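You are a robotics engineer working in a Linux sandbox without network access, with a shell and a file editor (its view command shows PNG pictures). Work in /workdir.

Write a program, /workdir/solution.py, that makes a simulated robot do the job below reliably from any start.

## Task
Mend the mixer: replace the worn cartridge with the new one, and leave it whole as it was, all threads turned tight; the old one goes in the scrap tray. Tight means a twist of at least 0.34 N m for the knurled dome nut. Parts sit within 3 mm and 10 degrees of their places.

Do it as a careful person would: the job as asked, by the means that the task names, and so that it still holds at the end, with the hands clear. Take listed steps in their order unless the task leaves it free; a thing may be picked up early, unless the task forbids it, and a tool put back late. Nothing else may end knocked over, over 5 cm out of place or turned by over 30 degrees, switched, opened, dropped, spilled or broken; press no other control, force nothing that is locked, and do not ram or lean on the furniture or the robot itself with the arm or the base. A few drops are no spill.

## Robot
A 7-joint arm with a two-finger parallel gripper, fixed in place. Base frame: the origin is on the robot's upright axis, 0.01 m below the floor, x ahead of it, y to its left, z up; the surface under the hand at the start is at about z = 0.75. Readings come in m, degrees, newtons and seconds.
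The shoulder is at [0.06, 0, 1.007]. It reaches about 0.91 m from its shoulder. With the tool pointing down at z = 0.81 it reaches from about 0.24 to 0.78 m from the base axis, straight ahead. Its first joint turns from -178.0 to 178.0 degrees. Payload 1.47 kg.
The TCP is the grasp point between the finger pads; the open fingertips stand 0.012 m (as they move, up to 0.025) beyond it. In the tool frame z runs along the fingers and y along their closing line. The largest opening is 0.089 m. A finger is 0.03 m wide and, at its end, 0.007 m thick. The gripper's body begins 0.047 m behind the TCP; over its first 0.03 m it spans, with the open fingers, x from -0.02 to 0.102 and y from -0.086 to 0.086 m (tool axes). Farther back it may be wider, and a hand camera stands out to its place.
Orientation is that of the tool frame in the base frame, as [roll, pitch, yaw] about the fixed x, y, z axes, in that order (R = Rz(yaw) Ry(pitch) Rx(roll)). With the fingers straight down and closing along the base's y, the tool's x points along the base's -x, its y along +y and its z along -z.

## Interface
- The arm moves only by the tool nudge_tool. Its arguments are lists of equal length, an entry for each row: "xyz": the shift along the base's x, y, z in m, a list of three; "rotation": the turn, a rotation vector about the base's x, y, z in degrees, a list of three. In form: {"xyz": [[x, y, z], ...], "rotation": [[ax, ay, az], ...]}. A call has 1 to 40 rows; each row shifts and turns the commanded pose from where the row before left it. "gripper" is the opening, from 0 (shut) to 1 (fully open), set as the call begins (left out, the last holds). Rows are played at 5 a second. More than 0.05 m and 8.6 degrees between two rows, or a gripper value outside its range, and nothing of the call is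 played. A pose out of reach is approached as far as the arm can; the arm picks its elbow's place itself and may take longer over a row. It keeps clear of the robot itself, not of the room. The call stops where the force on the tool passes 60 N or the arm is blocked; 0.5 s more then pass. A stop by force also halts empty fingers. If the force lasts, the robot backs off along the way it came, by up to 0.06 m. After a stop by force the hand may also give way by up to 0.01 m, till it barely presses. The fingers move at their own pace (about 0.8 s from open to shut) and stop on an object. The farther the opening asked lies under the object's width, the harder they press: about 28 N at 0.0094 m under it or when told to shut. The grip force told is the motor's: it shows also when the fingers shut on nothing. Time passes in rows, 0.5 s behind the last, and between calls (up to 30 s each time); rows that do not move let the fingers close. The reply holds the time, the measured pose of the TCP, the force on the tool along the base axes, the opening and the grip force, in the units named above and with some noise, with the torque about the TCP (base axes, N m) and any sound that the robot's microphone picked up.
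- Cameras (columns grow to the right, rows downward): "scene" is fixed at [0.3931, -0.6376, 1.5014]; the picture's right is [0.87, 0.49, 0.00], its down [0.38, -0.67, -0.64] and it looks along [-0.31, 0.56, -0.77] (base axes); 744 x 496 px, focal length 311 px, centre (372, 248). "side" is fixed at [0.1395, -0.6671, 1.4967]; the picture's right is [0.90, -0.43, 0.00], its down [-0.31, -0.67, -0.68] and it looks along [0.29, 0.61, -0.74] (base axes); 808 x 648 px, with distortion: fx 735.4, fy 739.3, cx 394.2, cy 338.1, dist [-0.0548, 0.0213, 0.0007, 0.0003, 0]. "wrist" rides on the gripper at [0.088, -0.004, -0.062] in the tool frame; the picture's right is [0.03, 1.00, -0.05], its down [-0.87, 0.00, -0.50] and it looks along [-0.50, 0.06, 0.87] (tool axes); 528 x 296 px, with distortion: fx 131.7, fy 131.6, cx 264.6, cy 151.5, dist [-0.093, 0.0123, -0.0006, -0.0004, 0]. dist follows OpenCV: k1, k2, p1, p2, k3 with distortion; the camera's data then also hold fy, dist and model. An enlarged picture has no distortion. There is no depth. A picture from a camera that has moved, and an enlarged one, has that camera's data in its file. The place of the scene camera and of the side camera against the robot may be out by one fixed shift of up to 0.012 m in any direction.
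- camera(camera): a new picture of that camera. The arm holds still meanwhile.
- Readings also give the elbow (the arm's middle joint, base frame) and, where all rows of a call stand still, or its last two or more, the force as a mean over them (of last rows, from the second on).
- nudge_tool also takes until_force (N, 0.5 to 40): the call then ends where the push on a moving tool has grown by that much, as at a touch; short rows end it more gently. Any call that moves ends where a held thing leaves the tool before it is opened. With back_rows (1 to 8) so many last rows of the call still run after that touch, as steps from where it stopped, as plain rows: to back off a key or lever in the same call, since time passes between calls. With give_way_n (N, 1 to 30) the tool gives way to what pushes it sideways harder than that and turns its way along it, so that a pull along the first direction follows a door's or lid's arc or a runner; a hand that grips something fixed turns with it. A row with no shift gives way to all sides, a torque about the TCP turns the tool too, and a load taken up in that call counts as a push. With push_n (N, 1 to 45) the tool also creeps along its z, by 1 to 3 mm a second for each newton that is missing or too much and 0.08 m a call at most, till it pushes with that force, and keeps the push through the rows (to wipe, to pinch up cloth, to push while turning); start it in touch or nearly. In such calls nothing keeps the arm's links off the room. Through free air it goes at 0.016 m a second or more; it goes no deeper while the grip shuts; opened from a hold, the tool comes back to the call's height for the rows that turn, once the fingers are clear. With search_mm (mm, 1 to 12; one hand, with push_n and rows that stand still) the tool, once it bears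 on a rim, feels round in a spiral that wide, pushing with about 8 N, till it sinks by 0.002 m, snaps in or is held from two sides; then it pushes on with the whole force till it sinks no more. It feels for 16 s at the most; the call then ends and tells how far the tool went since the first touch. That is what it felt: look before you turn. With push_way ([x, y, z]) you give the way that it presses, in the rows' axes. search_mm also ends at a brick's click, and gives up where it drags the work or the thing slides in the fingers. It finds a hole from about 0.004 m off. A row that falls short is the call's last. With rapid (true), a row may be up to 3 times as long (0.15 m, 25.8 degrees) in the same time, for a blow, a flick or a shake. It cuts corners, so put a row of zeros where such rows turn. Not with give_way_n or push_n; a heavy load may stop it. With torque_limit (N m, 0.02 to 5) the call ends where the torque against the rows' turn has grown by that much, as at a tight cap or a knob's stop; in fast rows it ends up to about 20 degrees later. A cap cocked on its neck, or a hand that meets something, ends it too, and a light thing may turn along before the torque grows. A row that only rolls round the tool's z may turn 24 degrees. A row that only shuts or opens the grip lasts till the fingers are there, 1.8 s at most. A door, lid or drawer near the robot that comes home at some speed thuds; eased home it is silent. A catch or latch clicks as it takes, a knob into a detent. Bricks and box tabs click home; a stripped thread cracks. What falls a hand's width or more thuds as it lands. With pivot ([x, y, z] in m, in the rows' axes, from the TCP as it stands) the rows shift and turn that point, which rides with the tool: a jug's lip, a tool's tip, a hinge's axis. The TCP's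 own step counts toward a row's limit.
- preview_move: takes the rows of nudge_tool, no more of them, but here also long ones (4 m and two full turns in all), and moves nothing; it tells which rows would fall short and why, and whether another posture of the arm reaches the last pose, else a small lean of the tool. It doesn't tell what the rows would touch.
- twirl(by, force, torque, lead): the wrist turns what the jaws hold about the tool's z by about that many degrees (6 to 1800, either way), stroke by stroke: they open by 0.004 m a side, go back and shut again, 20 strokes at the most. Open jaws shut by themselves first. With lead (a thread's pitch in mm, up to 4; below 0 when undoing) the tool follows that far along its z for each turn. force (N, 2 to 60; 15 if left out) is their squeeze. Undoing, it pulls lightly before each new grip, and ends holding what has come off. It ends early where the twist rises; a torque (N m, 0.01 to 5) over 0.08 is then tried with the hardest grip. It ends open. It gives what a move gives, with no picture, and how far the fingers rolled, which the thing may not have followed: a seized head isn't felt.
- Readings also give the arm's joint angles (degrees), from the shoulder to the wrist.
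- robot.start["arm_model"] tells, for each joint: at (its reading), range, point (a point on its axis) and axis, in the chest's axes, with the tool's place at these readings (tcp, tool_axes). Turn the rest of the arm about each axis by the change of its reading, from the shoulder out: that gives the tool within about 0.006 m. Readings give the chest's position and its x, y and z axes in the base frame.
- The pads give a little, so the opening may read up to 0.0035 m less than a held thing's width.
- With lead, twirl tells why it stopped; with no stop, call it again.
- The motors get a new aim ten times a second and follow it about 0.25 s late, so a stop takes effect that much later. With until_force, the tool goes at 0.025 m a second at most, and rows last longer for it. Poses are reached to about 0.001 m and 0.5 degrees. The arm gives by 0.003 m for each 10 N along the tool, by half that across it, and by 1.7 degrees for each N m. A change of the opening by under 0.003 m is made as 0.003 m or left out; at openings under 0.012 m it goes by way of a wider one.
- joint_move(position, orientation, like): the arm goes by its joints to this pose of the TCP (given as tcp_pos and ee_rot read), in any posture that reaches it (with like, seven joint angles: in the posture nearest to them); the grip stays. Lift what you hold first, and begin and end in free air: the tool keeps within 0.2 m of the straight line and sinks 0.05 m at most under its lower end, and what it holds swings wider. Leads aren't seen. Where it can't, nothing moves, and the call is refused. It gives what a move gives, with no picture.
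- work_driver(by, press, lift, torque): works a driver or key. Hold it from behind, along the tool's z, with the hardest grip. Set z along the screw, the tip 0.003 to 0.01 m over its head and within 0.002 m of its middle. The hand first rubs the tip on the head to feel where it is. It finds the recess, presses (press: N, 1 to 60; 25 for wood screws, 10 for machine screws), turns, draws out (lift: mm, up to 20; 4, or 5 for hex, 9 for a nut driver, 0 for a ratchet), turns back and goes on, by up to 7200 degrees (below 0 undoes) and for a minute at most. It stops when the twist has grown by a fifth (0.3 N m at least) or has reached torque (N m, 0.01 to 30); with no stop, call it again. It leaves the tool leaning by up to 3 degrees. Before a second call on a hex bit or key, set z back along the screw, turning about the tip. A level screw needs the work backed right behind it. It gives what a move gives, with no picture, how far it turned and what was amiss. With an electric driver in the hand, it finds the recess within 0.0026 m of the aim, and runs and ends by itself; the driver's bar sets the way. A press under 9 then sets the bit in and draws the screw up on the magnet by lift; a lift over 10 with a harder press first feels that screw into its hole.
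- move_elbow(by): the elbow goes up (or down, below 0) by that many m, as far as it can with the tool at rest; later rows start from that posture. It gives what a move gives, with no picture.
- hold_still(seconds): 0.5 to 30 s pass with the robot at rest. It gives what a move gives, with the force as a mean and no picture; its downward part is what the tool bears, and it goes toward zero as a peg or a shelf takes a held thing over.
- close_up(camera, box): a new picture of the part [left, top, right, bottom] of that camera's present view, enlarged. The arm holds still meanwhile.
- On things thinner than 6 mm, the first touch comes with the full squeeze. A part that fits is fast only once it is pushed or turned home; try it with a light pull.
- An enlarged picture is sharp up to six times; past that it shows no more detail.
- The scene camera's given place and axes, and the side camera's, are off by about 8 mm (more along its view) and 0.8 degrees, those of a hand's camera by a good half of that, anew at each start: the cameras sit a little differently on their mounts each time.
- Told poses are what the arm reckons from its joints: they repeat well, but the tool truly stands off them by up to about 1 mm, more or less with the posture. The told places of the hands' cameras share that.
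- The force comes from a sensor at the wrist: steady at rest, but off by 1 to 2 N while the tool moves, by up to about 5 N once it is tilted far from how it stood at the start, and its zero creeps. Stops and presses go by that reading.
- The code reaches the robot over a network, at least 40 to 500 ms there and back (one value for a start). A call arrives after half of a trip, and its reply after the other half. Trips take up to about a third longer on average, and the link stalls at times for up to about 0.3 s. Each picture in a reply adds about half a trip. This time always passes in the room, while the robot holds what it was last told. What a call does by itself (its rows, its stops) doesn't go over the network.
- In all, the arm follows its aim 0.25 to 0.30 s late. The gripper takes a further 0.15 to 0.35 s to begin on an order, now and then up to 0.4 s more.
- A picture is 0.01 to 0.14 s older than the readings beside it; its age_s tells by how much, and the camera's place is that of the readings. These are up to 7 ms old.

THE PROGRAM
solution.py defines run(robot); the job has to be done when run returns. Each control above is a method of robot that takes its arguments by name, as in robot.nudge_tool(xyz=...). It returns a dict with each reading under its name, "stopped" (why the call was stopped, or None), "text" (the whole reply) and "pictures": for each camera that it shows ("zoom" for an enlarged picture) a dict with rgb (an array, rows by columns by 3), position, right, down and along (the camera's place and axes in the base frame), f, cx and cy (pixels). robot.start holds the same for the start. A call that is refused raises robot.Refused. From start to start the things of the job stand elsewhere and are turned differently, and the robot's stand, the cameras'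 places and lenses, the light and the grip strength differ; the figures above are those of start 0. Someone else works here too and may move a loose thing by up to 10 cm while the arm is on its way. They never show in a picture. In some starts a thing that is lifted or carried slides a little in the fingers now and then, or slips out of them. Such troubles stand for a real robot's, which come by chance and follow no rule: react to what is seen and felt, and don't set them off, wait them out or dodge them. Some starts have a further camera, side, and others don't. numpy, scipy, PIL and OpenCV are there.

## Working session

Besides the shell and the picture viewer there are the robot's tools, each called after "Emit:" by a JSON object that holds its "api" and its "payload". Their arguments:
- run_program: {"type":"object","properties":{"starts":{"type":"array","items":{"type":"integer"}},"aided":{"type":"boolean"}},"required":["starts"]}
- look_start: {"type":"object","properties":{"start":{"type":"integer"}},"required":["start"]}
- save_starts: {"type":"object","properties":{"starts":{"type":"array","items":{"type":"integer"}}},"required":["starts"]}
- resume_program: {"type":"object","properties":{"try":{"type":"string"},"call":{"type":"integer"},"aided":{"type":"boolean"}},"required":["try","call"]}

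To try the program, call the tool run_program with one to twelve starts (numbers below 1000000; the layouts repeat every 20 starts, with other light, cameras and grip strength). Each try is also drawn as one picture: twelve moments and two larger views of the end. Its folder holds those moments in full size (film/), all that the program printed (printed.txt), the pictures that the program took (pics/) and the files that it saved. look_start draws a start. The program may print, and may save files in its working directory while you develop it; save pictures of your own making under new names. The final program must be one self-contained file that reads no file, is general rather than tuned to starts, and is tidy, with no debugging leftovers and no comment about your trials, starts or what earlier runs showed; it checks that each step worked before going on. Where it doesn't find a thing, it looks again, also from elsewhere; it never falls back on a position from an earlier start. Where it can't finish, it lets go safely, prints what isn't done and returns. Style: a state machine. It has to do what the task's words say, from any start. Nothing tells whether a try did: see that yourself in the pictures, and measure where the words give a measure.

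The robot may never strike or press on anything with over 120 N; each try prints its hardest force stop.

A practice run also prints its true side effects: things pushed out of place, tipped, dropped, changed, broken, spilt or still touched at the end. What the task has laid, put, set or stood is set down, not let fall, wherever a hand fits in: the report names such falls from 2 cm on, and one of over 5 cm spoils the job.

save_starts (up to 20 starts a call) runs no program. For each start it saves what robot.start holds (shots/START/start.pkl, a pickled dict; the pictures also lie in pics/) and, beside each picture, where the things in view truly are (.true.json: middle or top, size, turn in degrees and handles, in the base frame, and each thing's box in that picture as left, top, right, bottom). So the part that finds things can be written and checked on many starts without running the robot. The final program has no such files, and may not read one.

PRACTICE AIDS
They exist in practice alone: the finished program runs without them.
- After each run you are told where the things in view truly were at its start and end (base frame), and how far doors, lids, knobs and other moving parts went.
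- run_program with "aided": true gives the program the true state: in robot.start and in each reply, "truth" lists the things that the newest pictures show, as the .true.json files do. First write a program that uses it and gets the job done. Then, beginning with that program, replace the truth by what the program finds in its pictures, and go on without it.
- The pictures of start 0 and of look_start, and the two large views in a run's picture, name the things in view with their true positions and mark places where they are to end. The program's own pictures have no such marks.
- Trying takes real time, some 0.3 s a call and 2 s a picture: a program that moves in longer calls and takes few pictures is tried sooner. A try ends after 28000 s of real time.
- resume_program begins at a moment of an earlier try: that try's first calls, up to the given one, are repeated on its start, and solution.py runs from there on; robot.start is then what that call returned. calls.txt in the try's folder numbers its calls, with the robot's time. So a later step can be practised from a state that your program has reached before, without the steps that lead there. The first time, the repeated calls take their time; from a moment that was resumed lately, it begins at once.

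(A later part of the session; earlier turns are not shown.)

```bash
cd /workdir
python3 - <<'E'
import pickle,numpy as np
np.set_printoptions(linewidth=220,suppress=True)
for s in range(1,13):
    L=pickle.load(open(f'/workdir/runs/015_start{s}/log.pkl','rb'))
    E=[e for e in L if e['tag']=='loosen' and e['call']=='nudge_tool']; i=[k for k,e in enumerate(E) if e['args'].get('gripper')==0][0]
    R=[e for e in E[i:] if abs(np.sum(e['args']['rotation'],0)[2])>2]
    print(s,'grip',E[i]['grip_force'],'gap',E[i]['finger_gap'],R[0]['finger_gap'],R[11]['finger_gap'],'dz %.1f %.1f'%tuple((R[k]['tcp_pos'][2]-E[i]['tcp_pos'][2])*1000 for k in(0,11)),'F',R[11]['contact_force'][2],'T',[int(-100*e['wrist_torque'][2]) for e in R[:9]])
for s in (1,3,4,5,9,10,12):
    L=pickle.load(open(f'/workdir/runs/015_start{s}/log.pkl','rb'))
    E=[e for e in L if e['tag']=='tighten' and e['call']=='nudge_tool']; i=[k for k,e in enumerate(E) if e['args'].get('gripper')==0][0]
    R=[e for e in E[i:] if -4<np.sum(e['args']['rotation'],0)[2]<-2]
    y=lambda e,n:[t['yaw'] for t in e['truth'] if t['name']==n][0]
    print(s,'gap0',E[i]['finger_gap'],' | '.join('%.1f %d/%d %.2f'%((e['tcp_pos'][2]-E[i]['tcp_pos'][2])*1000,y(E[i],'knurled dome nut')-y(e,'knurled dome nut'),y(E[i],'mixer body')-y(e,'mixer body'),e['wrist_torque'][2]) for e in R))
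E
```

```text
1 grip 27.7 gap 0.0519 0.0528 0.0531 dz -2.1 -2.6 F 33.0 T [-1, 4, 2, 2, 4, 4, 1, -3, -4]
2 grip 27.5 gap 0.0503 0.0503 0.0507 dz -0.2 -0.7 F 33.4 T [-1, 5, 3, 0, 4, 4, 4, 1, 4]
3 grip 27.2 gap 0.0485 0.0495 0.05 dz -2.5 -2.9 F 31.8 T [4, 1, 4, 3, 3, 3, 4, 3, 4]
4 grip 28.2 gap 0.0492 0.0492 0.0496 dz -0.2 -0.4 F 31.7 T [7, 5, 5, -4, 3, 4, 0, 5, 1]
5 grip 26.7 gap 0.0476 0.0488 0.0488 dz -2.5 -2.6 F 34.8 T [7, 4, 7, 8, 2, 5, 7, 3, 7]
6 grip 26.9 gap 0.0512 0.0512 0.0512 dz -0.4 -0.4 F 34.1 T [4, -2, 4, -2, 5, 4, 5, 0, 0]
7 grip 28.2 gap 0.0535 0.0535 0.0535 dz -0.2 -0.5 F 34.3 T [5, 0, -3, 5, -2, 5, 4, -2, -4]
8 grip 27.9 gap 0.0473 0.0475 0.0475 dz -1.1 -1.2 F 33.5 T [5, 0, 0, -4, -4, -2, 5, -2, 4]
9 grip 27.8 gap 0.0512 0.0525 0.0525 dz -2.4 -2.4 F 37.0 T [4, 2, 4, 4, 0, -4, 2, 2, 4]
10 grip 27.1 gap 0.0521 0.0521 0.0525 dz -0.3 -0.3 F 33.9 T [7, 4, 6, -3, 0, -1, -4, 1, -2]
11 grip 27.1 gap 0.0481 0.0483 0.0489 dz -1.2 -1.4 F 34.2 T [5, 4, 1, 4, 4, 4, 4, 4, 4]
12 grip 27.5 gap 0.0492 0.0492 0.0492 dz 0.1 0.0 F 36.1 T [6, 4, -2, 6, 5, 0, 6, -4, 6]
1 gap0 0.0519 -2.4 2/0 0.36 | -2.5 5/0 0.24 | -2.6 8/0 0.71 | -2.6 9/0 0.69 | -2.1 9/0 0.54 | -1.9 10/0 0.48 | -1.7 10/0 0.71
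3 gap0 0.048 -3.4 2/0 0.63 | -3.8 3/0 0.49 | -4.1 4/0 0.74 | -4.1 6/0 0.80 | -4.2 6/0 0.78 | -13.3 7/0 -0.12
4 gap0 0.0492 -0.9 3/0 0.35 | -1.4 5/0 0.48 | -1.7 8/0 0.19 | -1.7 10/0 0.87 | -1.9 12/0 0.97
5 gap0 0.0476 -2.5 2/0 0.09 | -2.6 4/0 0.30 | -2.7 7/0 0.40 | -2.7 9/0 0.52 | -2.7 11/0 0.70
9 gap0 0.0506 -1.5 1/0 0.08 | -1.5 3/0 0.20 | -1.5 6/0 0.25 | -1.3 7/0 0.35 | -1.3 9/0 0.61 | -1.0 12/1 0.67 | -1.0 15/3 0.82
10 gap0 0.0531 -2.0 2/0 0.40 | -2.0 5/0 0.50 | -2.1 7/0 0.69 | -2.2 8/0 0.71 | -2.8 9/0 0.39 | -3.4 9/0 0.34 | -10.8 9/0 0.30
12 gap0 0.05 -21.7 0/1 0.76
```

```bash
cd /workdir && ls . dev runs | head -150 && cat dev/arm.py
```

```text
.:
G.json
cal.pkl
dev
dump.py
fitc.py
geo.py
lib.py
lp.py
lv.py
mont.py
pics
pr.sh
runs
shots
slides.py
solution.py
start0
t_cal.py
t_hand.py
t_plan.py
tune.py
v

dev:
aided.py
arm.py
e1.py
e2.py
e3.py
e4.py
e5.py
e6.py
e7.py
e8.py
e9.py
exph.py
exph2.py
proxy.py
shape.py
view.py
xlib.py

runs:
002_start0
003_start0
004_start0
005_start0
006_start0
007_start0
008_start0
009_start0
010_start0
011_start0
012_start0
013_start12
013_start2
014_start2
015_start1
015_start10
015_start11
015_start12
015_start2
015_start3
015_start4
015_start5
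015_start6
015_start7
015_start8
015_start9
016_start5
017_start5
import math

import cv2
import numpy as np
from scipy import ndimage, optimize
from scipy.spatial.transform import Rotation

UP = np.array([0.0, 0.0, 1.0])
SHOULDER = np.array([0.06, 0.0])
FULL_GAP = 0.0888


def wrap(angle):
    return (angle + 180.0) % 360.0 - 180.0


def turn(axes, *angles):
    return Rotation.from_euler(axes, angles if len(axes) > 1 else angles[0], degrees=True).as_matrix()


def bearing(vector):
    return math.degrees(math.atan2(vector[1], vector[0]))


def azimuth(point):
    return bearing(np.asarray(point[:2]) - SHOULDER)


def reach(point):
    return float(np.linalg.norm(np.asarray(point[:2]) - SHOULDER))


def polar(angle, radius, z):
    return np.append(SHOULDER, z) + radius * turn("z", angle)[:, 0]


def at_height(point, z):
    return np.array([point[0], point[1], z])


def fingers_down(heading, pitch=0.0, roll=0.0):
    """Tool axes with the fingers down and the camera's side towards the heading."""
    return turn("z", heading) @ np.diag([1.0, -1.0, -1.0]) @ turn("yx", pitch, roll)


def tip_length(gap):
    """How far the fingertips stand beyond the TCP at this opening."""
    return float(np.interp(gap, [0.0, 0.02, 0.034, 0.05, 0.07, FULL_GAP],
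                           [0.0244, 0.0246, 0.0240, 0.0223, 0.0181, 0.0117]))


class Arm:
    """Absolute moves, grips and presses on top of nudge_tool."""

    def __init__(self, robot):
        self.robot = robot
        self.sounds = []
        self.zero = np.zeros(3)
        self._read(robot.start)
        self._sync()

    def _read(self, reply):
        self.p = np.array(reply["tcp_pos"], float)
        self.R = turn("xyz", *reply["ee_rot"])
        self.gap = reply["finger_gap"]
        self.joints = np.array(reply["joint angles"], float)
        self.force = np.array(reply.get("mean force", reply["contact_force"]), float) - self.zero
        self.torque = np.array(reply["wrist_torque"], float)
        self.stopped = reply["stopped"] or next((key for key in reply if key.startswith("out of reach")), None)
        if reply.get("heard"):
            self.sounds.append(str(reply["heard"]))

    def _sync(self):
        self.aim_p, self.aim_R = self.p.copy(), self.R.copy()

    @property
    def heading(self):
        return bearing(self.aim_R[:, 0])

    def _play(self, poses, **options):
        for first in range(0, len(poses), 40):
            xyz, rotation = [], []
            for p, R in poses[first:first + 40]:
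                xyz.append(np.round(p - self.aim_p, 4).tolist())
                rotation.append(np.round(Rotation.from_matrix(R @ self.aim_R.T).as_rotvec(degrees=True), 2).tolist())
                self.aim_p = self.aim_p + xyz[-1]
                self.aim_R = Rotation.from_rotvec(rotation[-1], degrees=True).as_matrix() @ self.aim_R
            self._read(self.robot.nudge_tool(xyz=xyz, rotation=rotation, **options))
            if self.stopped:
                self._sync()
                return False
        return True

    def move(self, p, R=None, step=0.04, settle=0, gap=None, **options):
        """Goes round the shoulder to a pose, never turning the wrist through its end."""
        p = np.asarray(p, float)
        R = self.aim_R if R is None else R
        ends = []
        for point, axes in ((self.aim_p, self.aim_R), (p, R)):
            heading = bearing([axes[0, 0] - axes[1, 1], axes[1, 0] + axes[0, 1]])
            lean = Rotation.from_matrix(fingers_down(heading).T @ axes).as_rotvec(degrees=True)
            ends.append(np.r_[azimuth(point), reach(point), point[2], wrap(heading - azimuth(point)), lean])
        span = ends[1] - ends[0]
        length = math.hypot(math.radians(span[0]) * max(ends[0][1], ends[1][1]), span[1], span[2])
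        rows = max(1, math.ceil(length / step), math.ceil((abs(span[0] + span[3]) + np.linalg.norm(span[4:])) / 8.2))
        poses = []
        for share in np.linspace(0, 1, rows + 1)[1:]:
            e = ends[0] + share * span
            poses.append((polar(*e[:3]), fingers_down(e[0] + e[3]) @ Rotation.from_rotvec(e[4:], degrees=True).as_matrix()))
        if gap is not None:
            options["gripper"] = min(1.0, gap / FULL_GAP)
        return self._play(poses + [poses[-1]] * settle, **options)

    def shift(self, by, **options):
        return self.move(self.aim_p + by, **options)

    def roll(self, angle, rise=0.0, rate=22.0, **options):
        """Turns about the tool's own axis, anticlockwise as seen from the wrist."""
        shares = np.linspace(0, 1, math.ceil(abs(angle) / rate) + 1)[1:]
        return self._play([(self.aim_p - k * rise * self.aim_R[:, 2], self.aim_R @ turn("z", -k * angle))
                           for k in shares], **options)

    def swing(self, p, R):
        """Goes by the joints to a pose, into the posture with the elbow up."""
        like = [azimuth(p), 0, 0, 100, 0, 80, wrap(azimuth(p) - bearing(R[:, 0]))]
        self._read(self.robot.joint_move(position=[float(v) for v in p], like=like,
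                                         orientation=Rotation.from_matrix(R).as_euler("xyz", degrees=True).tolist()))
        self._sync()

    def rest(self, rows=3):
        return self._play([(self.aim_p, self.aim_R)] * rows)

    def grip(self, gap):
        return self._play([(self.aim_p, self.aim_R)] * 2, gripper=min(1.0, gap / FULL_GAP))

    def tare(self):
        self.zero = self.zero + self.force
        self.force = np.zeros(3)
```

```bash
cd /workdir && cat dev/view.py && cat dev/shape.py
```

```text
class View:
    """An enlarged picture of the hand's camera and the place that it was taken from."""

    def __init__(self, picture, fix, hand, gap):
        self.picture, self.hand, self.gap = picture, hand, gap
        self.edge_maps = {}
        self.rgb = picture["rgb"].astype(np.float32)
        self.f = picture["f"]
        self.centre = np.array([picture["cx"], picture["cy"]])
        self.mount(fix)

    def mount(self, fix):
        """Corrects the told place by a shift and a turn in the camera's own axes."""
        told = np.column_stack([self.picture[key] for key in ("right", "down", "along")])
        self.eye = self.picture["position"] + told @ fix[:3]
        self.axes = told @ Rotation.from_rotvec(fix[3:]).as_matrix()

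    def project(self, points):
        q = (points - self.eye) @ self.axes
        return self.f * q[..., :2] / np.maximum(q[..., 2:], 1e-3) + self.centre

    def shows(self, points):
        """Which points lie in the picture and are not behind a finger."""
        pixels = self.project(points)
        inside = ((pixels > 2) & (pixels < np.array(self.rgb.shape[1::-1]) - 3)).all(-1)
        rays = points[..., None, :] + (self.eye - points)[..., None, :] * np.linspace(0, 0.9, 40)[:, None]
        x, y, z = np.moveaxis((rays - self.hand.p) @ self.hand.R, -1, 0)
        out, back = np.abs(y) - self.gap / 2, tip_length(self.gap) + 0.001 - z
        return inside & ~((np.abs(x) < 0.016) & (back > 0) & (out > -0.001) & (out < 0.009 + 0.3 * back)).any(-1)

    def edges(self, blur):
        """For each pixel a complex number: how much of an edge it is, at twice the angle of its normal."""
        if not self.edge_maps:
            smooth = cv2.GaussianBlur(np.log(self.rgb + 25.0), (0, 0), 0.8)
            slope = cv2.Sobel(smooth, -1, 1, 0) + 1j * cv2.Sobel(smooth, -1, 0, 1)
            slope = 3 * slope - 2 * slope.mean(-1, keepdims=True)
            energy = (np.abs(slope) ** 2).sum(-1)
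            self.edge_maps[0] = (slope ** 2).sum(-1) / (ndimage.maximum_filter(energy, 5) + 5 * np.median(energy))
        if blur not in self.edge_maps:
            self.edge_maps[blur] = ndimage.gaussian_filter(self.edge_maps[0], blur)
        return self.edge_maps[blur]

    def plan(self, middle, half, cell):
        """The level plane through a point as seen from above: its places and their colours."""
        steps = np.arange(-half, half + cell / 2, cell)
        places = middle + np.stack(np.meshgrid(steps, steps, [0.0], indexing="ij"), -1)[:, :, 0]
        pixels = self.project(places).astype(np.float32)
        blur = 0.4 * cell * self.f / abs(self.eye[2] - middle[2])
        return places, cv2.remap(cv2.GaussianBlur(self.rgb, (0, 0), blur), pixels, None, cv2.INTER_LINEAR,
                                 borderValue=(np.nan,) * 3)


def tints(rgb):
    """How red and how blue each pixel is, whatever its brightness."""
    red, green, blue = np.moveaxis(np.log(rgb + 12.0), -1, 0)
    return red - green, blue - red


def find_dots(view, middle, half, cell):
    """Pairs of a red and a blue dot on a level plane, the clearest first: (clearness, [red, blue])."""
    places, colours = view.plan(middle, half, cell)
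    spots = []
    for tint in tints(colours):
        ring = [ndimage.shift(tint, DOT_SPACING * 0.55 / cell * turn("z", a)[:2, 0], order=1, cval=np.nan)
                for a in range(0, 360, 45)]
        spots.append(np.nan_to_num(cv2.GaussianBlur(tint - np.max(ring, 0), (0, 0), 0.0006 / cell)))
    pairs = []
    peaks = [np.argwhere((spot == ndimage.maximum_filter(spot, round(0.006 / cell))) & (spot > 0.08)) for spot in spots]
    for pair in itertools.product(*peaks):
        if 0.7 < np.linalg.norm(pair[0] - pair[1]) * cell / DOT_SPACING < 1.45:
            dots = []
            for peak, tint in zip(pair, tints(colours)):
                near = np.linalg.norm(places - places[tuple(peak)], axis=-1) < 0.5 * DOT_SPACING
                weight = np.clip((tint[near] - tint[tuple(peak)]) / (tint[tuple(peak)] - np.nanpercentile(tint[near], 30)) + 0.7, 0, 0.4)
                dots.append(np.average(places[near], 0, np.nan_to_num(weight)))
            pairs.append((min(spot[tuple(peak)] for spot, peak in zip(spots, pair)), np.array(dots)))
    return sorted(pairs, key=lambda pair: -pair[0])


def calibrate(views, sightings):
    """The camera's fix and the dots' places that make all the sightings agree, and the misfit left."""
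    pixels = [view.project(dots) for view, dots in zip(views, sightings)]

    def misfit(x):
        errors = [x[:3] / 0.005, x[3:6] / 0.008]
        for view, seen in zip(views, pixels):
            view.mount(x[:6])
            dots = x[6:].reshape(2, 3)
            errors.append((view.project(dots) - seen).ravel() / view.f * np.linalg.norm(view.eye - dots[0]) / 0.0002)
        return np.concatenate(errors)

    result = optimize.least_squares(misfit, np.r_[np.zeros(6), np.mean(sightings, 0).ravel()], x_scale=0.001)
    return result.x[:6], result.x[6:].reshape(2, 3), 0.0002 * np.abs(result.fun[6:]).max()


def unit(vectors):
    return vectors / (np.linalg.norm(vectors, axis=-1, keepdims=True) + 1e-12)


def along(a, b, spacing):
    count = max(1, round(np.linalg.norm(b - a) / spacing))
    return a + (b - a) * ((np.arange(count) + 0.5) / count)[:, None]


class Turned:
    """A solid of revolution, from its section as (radius, height) corners in mm, anticlockwise."""

    def __init__(self, section, lift=0.0):
        self.section = np.array(section, float) + [0.0, lift]
        self.mask = cv2.erode(cv2.fillPoly(np.zeros((700, 320), np.uint8), [np.int32(np.round(
            4 * (self.section * [side, 1] + [40, 5]))) for side in (1, -1)], 1), np.ones((5, 5)))

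    def contains(self, q):
        cells = 4 * np.stack([q[..., 2] + 5, np.hypot(q[..., 0], q[..., 1]) + 40])
        return ndimage.map_coordinates(self.mask, cells, order=0) > 0

    def edges(self):
        """Bits of edge: a point, its direction and the normals of the two faces that meet there."""
        corners = np.insert(self.section, 1, 0.0, axis=1)
        ends = np.roll(corners, -1, axis=0)
        normals = unit(np.cross([0.0, 1.0, 0.0], ends - corners))
        for i, (corner, end) in enumerate(zip(corners, ends)):
            for angle in np.linspace(0, 360, round(2.5 * corner[0]), endpoint=False):
                yield np.array([corner, [0, 1, 0], normals[i - 1], normals[i]]) @ turn("z", angle)
            facets = [normals[i] @ turn("z", side) for side in (-5, 5)]
            for point, angle in itertools.product(along(corner, end, 2.5), range(0, 360, 10)):
                yield np.array([point, unit(end - corner), *facets]) @ turn("z", angle)


class Block:
    """A convex solid, from its corners in mm."""

    def __init__(self, corners, spacing=2.5):
        self.hull = ConvexHull(list(corners))
        self.spacing = spacing

    def contains(self, q):
        faces = np.unique(self.hull.equations.round(6), axis=0)
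        return (q @ faces[:, :3].T + faces[:, 3] < -0.5).all(-1)

    def edges(self):
        hull = self.hull
        for i, others in enumerate(hull.neighbors):
            for j in others[others > i]:
                normals = hull.equations[[i, j], :3]
                if normals[0] @ normals[1] < 0.9999:
                    a, b = hull.points[np.intersect1d(hull.simplices[i], hull.simplices[j])]
                    for point in along(a, b, self.spacing):
                        yield np.array([point, unit(b - a), *normals])


class Shape:
    """A thing made of solids. Its z runs up its axis, its x away from the spout, handle or rib."""

    def __init__(self, *solids):
        self.solids = solids
        self.bits = np.array([bit for solid in solids for bit in solid.edges()])

    def outline(self, view, pose, scale):
        """Points and directions, in the thing's own axes, of the edges that the view can show."""
        points, _, first, second = np.moveaxis(self.bits, 1, 0)
        sight = unit((view.eye - pose.p) @ pose.R / (0.001 * scale) - points)
        a, b = (first * sight).sum(1), (second * sight).sum(1)
        shown = np.flatnonzero((a * b < 0) | ((first * second).sum(1) < 0.87) & (np.maximum(a, b) > 0))
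        rays = points[shown, None] + sight[shown, None] * np.geomspace(1.0, 160.0, 30)[:, None]
        hidden = np.any([solid.contains(rays) for solid in self.solids], (0, 2))
        bits = self.bits[shown[~hidden]]
        bits = bits[view.shows(pose.place(bits[:, 0] * 0.001 * scale))]
        return bits[:, 0] * 0.001 * scale, bits[:, 1]


@dataclass
class Pose:
    p: np.ndarray
    R: np.ndarray
    match: float = 0.0

    def place(self, points):
        return self.p + points @ self.R.T

    @property
    def heading(self):
        return bearing(self.R[:, 0])


def agreement(view, points, directions, blur):
    """How well the picture's edges run along these bits of edge, from -1 to 1."""
    pixels = view.project(points)
    step = (view.project(points + 0.001 * directions) - pixels) @ [1, 1j]
    found = ndimage.map_coordinates(view.edges(blur), np.moveaxis(pixels[..., ::-1], -1, 0), order=1)
    return -(found * np.exp(-2j * np.angle(step))).real.sum(-1) / (points.shape[-2] + 10)


def scan(view, shape, scale, guesses, half, cell, plane):
    """Each guess shifted to where it matches best within a square of the plane; the best first."""
    steps = np.arange(-half, half + cell / 2, cell)
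    shifts = np.array(list(itertools.product(steps, steps))) @ plane
    found = []
    for guess in guesses:
        points, directions = shape.outline(view, guess, scale)
        thin = slice(None, None, 1 + len(points) // 160)
        blur = round(0.6 * cell * view.f / np.linalg.norm(view.eye - guess.p) + 0.5)
        match = agreement(view, guess.place(points[thin]) + shifts[:, None], directions[thin] @ guess.R.T, blur)
        found.append(Pose(guess.p + shifts[match.argmax()], guess.R, match.max()))
    return sorted(found, key=lambda pose: -pose.match)


def refine(views, shape, scale, pose, freedom):
    """The nearby pose that matches best; each row of freedom is one step's shift (mm) and turn (degrees)."""
    def moved(x):
        step = x @ freedom
        return Pose(pose.p + 0.001 * step[:3], Rotation.from_rotvec(step[3:], degrees=True).as_matrix() @ pose.R)

    def mismatch(x):
        trial = moved(x)
        return -np.mean([agreement(view, trial.place(points), directions @ trial.R.T, blur)
                         for view, (points, directions) in zip(views, outlines)])

    for blur in (3, 1, 0):
        outlines = [shape.outline(view, pose, scale) for view in views]
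        simplex = np.eye(len(freedom) + 1, len(freedom), -1) * 0.3 * (1 + blur)
        result = optimize.minimize(mismatch, simplex[0], method="Nelder-Mead",
                                   options={"initial_simplex": simplex, "xatol": 0.03, "fatol": 1.0})
        pose = moved(result.x)
    return Pose(pose.p, pose.R, -result.fun)


def box(xs, ys, zs):
    return itertools.product(xs, ys, zs)


def body_solids():
    return [Block(box((-90.7, 44.7), (-85.5, 85.5), (0, 16.5)), 6),
            Block(box((-28.5, 28.5), (-77.7, 77.7), (16.5, 26.7)), 6),
            Turned([(0, 26.7), (27, 26.7), (27, 84.3), (20.3, 84.3), (20.3, 92), (18.2, 92), (18.2, 67), (0, 67)])]


def cartridge_solids(lift=0.0):
    return [Turned([(0, 0), (17.5, 0), (17.5, 36.3), (12, 36.3), (12, 45), (0, 45)], lift),
            Block(box((-4.5, 4.5), (-4.5, 4.5), (45 + lift, 67.2 + lift)), 1.5),
            Block(box((-19.9, -17.5), (-2.5, 2.5), (2 + lift, 33 + lift)))]


def nut_solids(lift=0.0):
    return [Turned([(21.5, 0), (26, 0), (26, 21), (25.2, 25.5), (23.4, 29), (21.5, 30.8), (18, 32), (12.5, 32),
                    (12.5, 22), (21.5, 22)], lift)]


def lever_solids(lift=0.0):
    handle = [(-14, 12, 23.6), (-82, 10, 33.8), (-85, 4.8, 34.2)]
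    return [Turned([(0, 0), (21, 0), (21, 21), (16, 28.3), (0, 28.3)], lift),
            Block(corner for x, y, z in handle for corner in box([x], (-y, y), (z + lift, z + lift - 5.5)))]
```

```bash
cd /workdir && cat dev/aided.py
```

```text
def press(a, P, R, n=7):
    u = turn('z', azimuth(a.p))[:, 0]; k = 0.00055 * (reach(a.p) / 0.37) ** 1.0
    for i in range(n):
        e = P * UP - a.force
        if abs(e[2]) < 2.5 and np.hypot(e[0], e[1]) < 2.5: break
        e[2] = np.clip(e[2], -15, 10 if i == 0 else 15)
        d = -(0.00017 * at_height(e, 0) + 0.0002 * e[2] * u + UP * (k * e[2] + 0.00015 * (e @ u)))
        a.shift(d, step=0.003, settle=3)

def run(robot):
    a = Arm(robot); T = robot.T
    robot.extra = lambda: dict(aim_p=a.aim_p, aim_R=a.aim_R, p=a.p, R=a.R, gap=a.gap)
    w = robot.start['pictures']['wrist']
    cR = a.R.T @ np.array([w['right'], w['down'], w['along']]).T; cp = a.R.T @ (w['position'] - a.p)
    def zoom(P, rad, tag):
        robot.tag = tag
        q = cR.T @ (a.R.T @ (P - a.p) - cp); h = rad / np.linalg.norm(q) * np.linalg.norm(q) ** 2 / q[2] ** 2
        x = q[:2] / q[2] + h * np.array([[-1, 0], [1, 0], [0, -1], [0, 1]]); r2 = (x * x).sum(1)[:, None]
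        px = x * (1 + w['dist'][0] * r2 + w['dist'][1] * r2 * r2) * w['f'] + [w['cx'], w['cy']]
        lo = np.maximum(px.min(0), 0); hi = np.minimum(px.max(0), [528, 296])
        robot.close_up(camera='wrist', box=[int(lo[0]), int(lo[1]), int(hi[0]), int(hi[1])])
    b = T['mixer body']; s = b['size'][0] / 0.165; z0 = b['foot_top_z'][0]
    def axis():
        b = T['mixer body']; h = b['yaw'] + 90
        return at_height(np.array(b['centre']) + 0.0315 * s * turn('z', h)[:, 0], z0), h
    def lever():
        b = T['mixer lever']; h = b['yaw'] + 90
        return at_height(np.array(b['centre']) + 0.0315 * s * turn('z', h)[:, 0], b['foot_top_z'][0]), h
    def foot(n): return at_height(T[n]['centre'], T[n]['foot_top_z'][0])
    def down(p, R, gap=None):
        a.move(p + 0.015 * UP, R, step=0.025, gap=gap); a.move(p, R, step=0.005, settle=2)
    def held(tag):
        if a.gap < 0.004:
            print('LOST', tag, robot.n)
            for i in range(3):
                a.move(at_height(a.p, z0 + 0.25), fingers_down(azimuth(a.p) + 60 * (i - 1)), settle=2, gap=1); zoom(at_height(a.p, z0), 0.12, 'lost')
            robot.camera(camera='scene'); raise StopIteration
    def ease(by, tag):
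        top = a.p[2] + by; fs = []
        for i in range(40):
            if a.p[2] > top: break
            a.shift(UP * float(np.clip(0.0004 * (7 + a.force[2]), -0.001, 0.003)), step=0.001, settle=3); fs.append(round(-a.force[2]))
            if a.force[2] < -4.5:
                R = a.aim_R; a._play([(a.aim_p, R @ turn('z', k)) for k in (3, 3, -3, -3, 0, 0, 0, 0)])
        print(tag, 'pull', fs)
    def carry(p, R, tag):
        a.move(at_height(a.p, hi), step=0.03); held(tag); a.move(at_height(p, hi), R); held(tag)
    c, h = axis(); az = azimuth(c); hi = z0 + 0.205 * s
    a.swing(polar(az - 40, 0.45, 1.06), fingers_down(az - 40, 30))
    for d in (-40, 0, 40):
        a.move(polar(az + d + 10, 0.45, 1.06), fingers_down(az + d + 10, 30), settle=1)
        robot.tag = 'survey'; robot.camera(camera='wrist')
        if d == 0:
            robot.tag = 'tile'
            for v0, v1 in ((-0.85, 0.1), (-0.1, 0.85)):
                robot.close_up(camera='wrist', box=[200, int(max(0, w['cy'] + v0 * w['f'])), 328, int(min(296, w['cy'] + v1 * w['f']))])
    cap = c + 0.145 * s * UP
    for dh, dist, off in ((0, .14, (0, 0, 0)), (0, .12, (-.08, 0, 0)), (0, .05, (-.02, .06, 0)), (0, .05, (-.02, -.06, 0)), (110, .05, (0, 0, 0)), (-110, .05, (0, 0, 0)), (0, .045, (0, 0, 0))):
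        c, h = axis(); cap = c + 0.145 * s * UP
        R = fingers_down((h if dh == 0 else az) + dh)
        a.move(cap - dist * R[:, 2] + R @ off, R, settle=2); zoom(cap, 0.03, 'calib')
        if dist > .13: zoom(cap - 0.1 * UP, 0.12, 'mixer_wide')
    zoom(cap - 0.1 * UP, 0.09, 'mixer')
    robot.tag = 'touch'; a.grip(0); a.tare(); a.shift(-0.035 * UP, step=0.002, until_force=3); a.rest(); a.shift(-0.001 * UP, settle=3); a.shift(-0.001 * UP, settle=3); a.move(cap + 0.045 * UP, gap=0.065, settle=3)
    obst = [(np.array(t.get('centre', t.get('top'))[:2]), {'mixer body': .11, 'new cartridge': .11, 'fct scrap': .09, 'green t-shirt': .12}.get(n)) for n, t in T.items()]
    obst = [o for o in obst if o[1]]; ends = [np.array(T['new cartridge']['centre'][:2]), np.array(T['fct scrap']['top'][:2])]
    def spot():
        best = None
        for x in np.arange(.1, .75, .01):
            for y in np.arange(-.5, .65, .01):
                q = np.array([x, y]); m = min(np.linalg.norm(q - o) - r for o, r in obst)
                L = T['mixer leaflet']; u = turn('z', L['yaw'] + 90)[:2, 0]; dl = (np.array(L['centre'][:2]) - q) @ u
                m = min(m, dl - .16, (q - c[:2]) @ u + .12)
                if not .38 < reach(q) < .66: continue
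                sc = min(m, .07) - .05 * np.linalg.norm(q - c[:2])
                if best is None or sc > best[0]: best = (sc, q)
        obst.append((best[1], .04)); return at_height(best[1], z0)
    try:
        # lever off
        robot.tag = 'lever_off'
        l, h = lever(); l = at_height(foot('knurled dome nut'), l[2]); R = fingers_down(h); gl = 0.002 + tip_length(0.0405 * s)
        down(l + gl * UP, R, 0.065); a.tare(); a.grip(0); zoom(a.p, 0.04, 'lever_hand0')
        ease(0.02, 'lever'); held('lever')
        ls = spot(); Rl = fingers_down(T['mixer leaflet']['yaw'] + 90)
        carry(ls, Rl, 'lever'); a.move(ls + (gl + 0.012) * UP, settle=2); held('lever'); zoom(a.p, 0.04, 'lever_hand1')
        a.shift(-0.025 * UP, step=0.002, until_force=3); a.grip(0.07); a.move(at_height(a.p, hi))
        # nut off
        c, h = axis(); a.move(at_height(c, hi), fingers_down(h)); a.move(c + 0.17 * s * UP, settle=2); zoom(c + 0.1 * s * UP, 0.05, 'nut_on'); zoom(c + 0.045 * s * UP, 0.09, 'board')
        c = at_height(foot('knurled dome nut'), z0); nz = foot('knurled dome nut')[2]; D = 0.0504 * s; gn = 0.002 + tip_length(D)
        robot.tag = 'loosen'
        R = fingers_down(az - 20); down(at_height(c, nz + 0.0205 * s + 0.0012 + tip_length(0.94 * D)), R, D + 0.012); a.tare(); p0 = a.aim_p
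        a.grip(0); press(a, 35, R)
        for i in range(12): a.roll(2.5, rate=1.3)
        a.roll(15, rate=5); a.move(p0, step=0.005); a.grip(D + 0.012); zoom(c + 0.1 * s * UP, 0.05, 'loosened')
        robot.tag = 'unscrew'; z = nz + gn; c = at_height(foot('knurled dome nut'), z0)
        for i in range(8):
            a.roll(-135 - wrap(a.heading - az)); a.move(at_height(c, z), step=0.01, settle=2); a.tare(); a.grip(0)
            a.roll(270, rise=0.0011, rate=15, torque_limit=0.3); z += 0.0011
            a.shift(0.003 * UP, settle=3)
            if a.force[2] > -2.5: break
            a.shift(-0.003 * UP); a.grip(D + 0.012)
        print('strokes', i + 1)
        a.shift(0.012 * UP, until_force=5); a.move(at_height(c, hi), step=0.015, settle=2); held('nut'); a.roll(-135); zoom(a.p - 0.005 * UP, 0.04, 'nut_hand0')
        ns = spot(); carry(ns, Rl, 'nut'); a.move(ns + (gn + 0.012) * UP, settle=2); held('nut'); zoom(a.p - 0.005 * UP, 0.04, 'nut_hand1')
        a.shift(-0.025 * UP, step=0.002, until_force=3); a.grip(0.075); a.move(at_height(a.p, hi))
        # worn out
        c, h = axis(); a.move(at_height(c, hi), fingers_down(h)); a.move(c + 0.17 * s * UP, settle=2); zoom(c + 0.1 * s * UP, 0.05, 'worn_in'); zoom(c + 0.045 * s * UP, 0.09, 'board')
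        robot.tag = 'worn'; f = foot('worn cartridge'); gc = 0.048 * s + 0.0245; h = T['worn cartridge']['yaw'] + 90
        down(f + gc * UP, fingers_down(h), 0.035); a.tare(); a.grip(0); zoom(a.p - 0.035 * UP, 0.04, 'worn_hand0')
        ease(0.028, 'worn'); held('worn')
        t = np.array(T['fct scrap']['top']); carry(t, fingers_down(azimuth(t)), 'worn'); zoom(t, 0.12, 'scrap'); t = np.array(T['fct scrap']['top'])
        a.move(t + (gc + 0.03) * UP, settle=2); held('worn'); zoom(a.p - 0.035 * UP, 0.04, 'worn_hand1')
        a.shift(-0.04 * UP, step=0.003, until_force=3); a.grip(0.06); a.move(at_height(a.p, hi), settle=1); zoom(t, 0.08, 'worn_tray')
        c, h = axis(); a.move(at_height(c, hi), fingers_down(h), gap=1); a.move(c + 0.14 * s * UP, settle=2); zoom(c + 0.085 * s * UP, 0.05, 'empty'); zoom(c + 0.045 * s * UP, 0.09, 'board'); a.move(at_height(c, hi))
        # new in
        f = foot('new cartridge'); a.move(at_height(f, hi), fingers_down(azimuth(f)), settle=2); zoom(f + 0.03 * UP, 0.09, 'new_wide')
        a.move(at_height(f, hi) - 0.088 * a.R[:, 0] - 0.06 * UP, settle=2); zoom(f + 0.04 * UP, 0.04, 'new_top')
        hn = T['new cartridge']['yaw'] + 90; f = foot('new cartridge')
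        k = 0 if abs(wrap(hn - azimuth(f))) < 140 else min((90, -90), key=lambda k: abs(wrap(h + k - az)))
        a.move(f + (gc + 0.04) * UP, fingers_down(hn + k), settle=2); zoom(f + 0.035 * UP, 0.045, 'new'); f = foot('new cartridge'); hn = T['new cartridge']['yaw'] + 90
        a.move(f + (gc + 0.04) * UP, fingers_down(hn + k))
        down(f + gc * UP, None, 0.035); a.grip(0); zoom(a.p - 0.04 * UP, 0.04, 'new_hand0')
        carry(c, fingers_down(h + k), 'new'); a.move(c + (0.105 * s + gc) * UP, settle=2); zoom(a.p - 0.05 * UP, 0.05, 'new_hand1'); held('new')
        robot.tag = 'insert'; c, h = axis(); d = at_height(c - foot('new cartridge'), 0); print('k', k, 'new off', d.round(4), T['new cartridge']['tilt'])
        a.shift(d * (np.linalg.norm(d) > 0.0015), settle=2); a.tare(); a.shift(-0.04 * s * UP, step=0.003, until_force=5); a.rest(); press(a, 16, R, 4)
        a.grip(0.04); a.move(c + (0.143 * s + 0.0245) * UP, fingers_down(h)); a.grip(0); a.tare(); a.shift(-0.02 * UP, step=0.002, until_force=3); a.rest(); press(a, 25, R, 4)
        a.move(c + 0.17 * s * UP, gap=0.075, settle=3); zoom(c + 0.1 * s * UP, 0.05, 'new_in'); zoom(c + 0.045 * s * UP, 0.09, 'board'); a.move(at_height(c, hi))
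        # nut on
        f = foot('knurled dome nut'); a.move(at_height(f, hi), Rl, settle=2); zoom(f, 0.13, 'nut_wide'); f = foot('knurled dome nut')
        a.move(f + 0.08 * UP, settle=2); zoom(f + 0.015 * UP, 0.045, 'nut'); f = foot('knurled dome nut')
        a.move(f + 0.08 * UP); down(f + gn * UP, None); a.grip(0); zoom(a.p - 0.005 * UP, 0.04, 'nut_hand2')
        c, h = axis(); carry(c, fingers_down(az), 'nut'); zoom(a.p - 0.03 * UP, 0.06, 'nut_hand3'); c = at_height(foot('new cartridge'), z0); a.roll(135)
        robot.tag = 'screw'; a.move(c + (0.14 * s + gn) * UP, settle=2); a.shift(at_height(foot('new cartridge') - foot('knurled dome nut'), 0), settle=2); a.tare(); held('nut'); a.shift(-0.06 * s * UP, step=0.004, until_force=3); z = a.p[2]
        for i in range(7):
            a.move(at_height(c, z - 0.002), settle=2)
            done = not a.roll(-270, rise=-0.0011, rate=7, torque_limit=0.15); z = a.p[2]
            a.grip(D + 0.012)
            if done: break
            a.roll(135 - wrap(a.heading - az)); a.move(at_height(c, z)); a.grip(0)
        robot.tag = 'tighten'; a.roll(15 - wrap(a.heading - az)); zoom(c + 0.1 * s * UP, 0.05, 'tighten'); c = at_height(foot('knurled dome nut'), z0)
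        a.move(at_height(c, z0 + (0.083 + 0.0205) * s + 0.0012 + tip_length(0.94 * D)), settle=2); a.tare(); p0 = a.aim_p; t0 = a.torque[2]
        a.grip(0); press(a, 38, R)
        for i in range(12):
            a.roll(-3, rate=1.5); tm = a.torque[2] - t0; ts = []
            for j in range(6 if tm > 0.25 else 1): a.rest(1); ts.append(a.torque[2] - t0)
            print('  tq', round(tm, 2), np.round(np.mean(ts), 2), np.round(np.std(ts), 2), a.force.round(0), a.gap)
            if (np.mean(ts) > 0.45 and len(ts) > 1) or a.force[2] < 25: break
        a.move(p0, step=0.005); a.grip(0.075); a.move(c + 0.17 * s * UP, fingers_down(h), settle=2); zoom(c + 0.1 * s * UP, 0.05, 'nut_on2'); zoom(c + 0.045 * s * UP, 0.09, 'board'); a.move(at_height(c, hi))
        # lever on
        f, hl = lever(); a.move(at_height(f, hi), fingers_down(hl), settle=2); zoom(f, 0.13, 'lever_wide'); f, hl = lever()
        a.move(f + 0.08 * UP, fingers_down(hl), settle=2); zoom(f + 0.025 * UP, 0.05, 'lever'); f, hl = lever()
        a.move(f + 0.08 * UP, fingers_down(hl)); down(f + gl * UP, None); a.grip(0); zoom(a.p, 0.04, 'lever_hand2')
        c, h = axis(); c = at_height(foot('new cartridge'), z0); carry(c, fingers_down(h), 'lever'); a.move(c + (0.142 * s + gl) * UP, settle=2); zoom(a.p, 0.04, 'lever_hand3'); held('lever')
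        robot.tag = 'lever_on'; print('lever', T['mixer lever']['tilt']); a.tare(); a.shift(-0.03 * UP, step=0.002, until_force=4)
        if a.p[2] - gl - z0 > 0.127 * s: print('search'); a.move(a.aim_p, settle=8, push_n=10, search_mm=4); a._sync()
        a.rest(); press(a, 10, R, 3)
        a.grip(0.065); a.move(c + (0.16 * s + 0.0245) * UP); a.grip(0); a.tare(); a.shift(-0.025 * UP, step=0.002, until_force=3); a.rest(); press(a, 35, R, 5)
        a.move(c + 0.19 * s * UP, gap=1, settle=3); zoom(c + 0.14 * s * UP, 0.04, 'end'); a.move(at_height(c, 1.05))
    except StopIteration: pass
    print(a.sounds, 'wall', round(robot.log[-1]['wall']))
```

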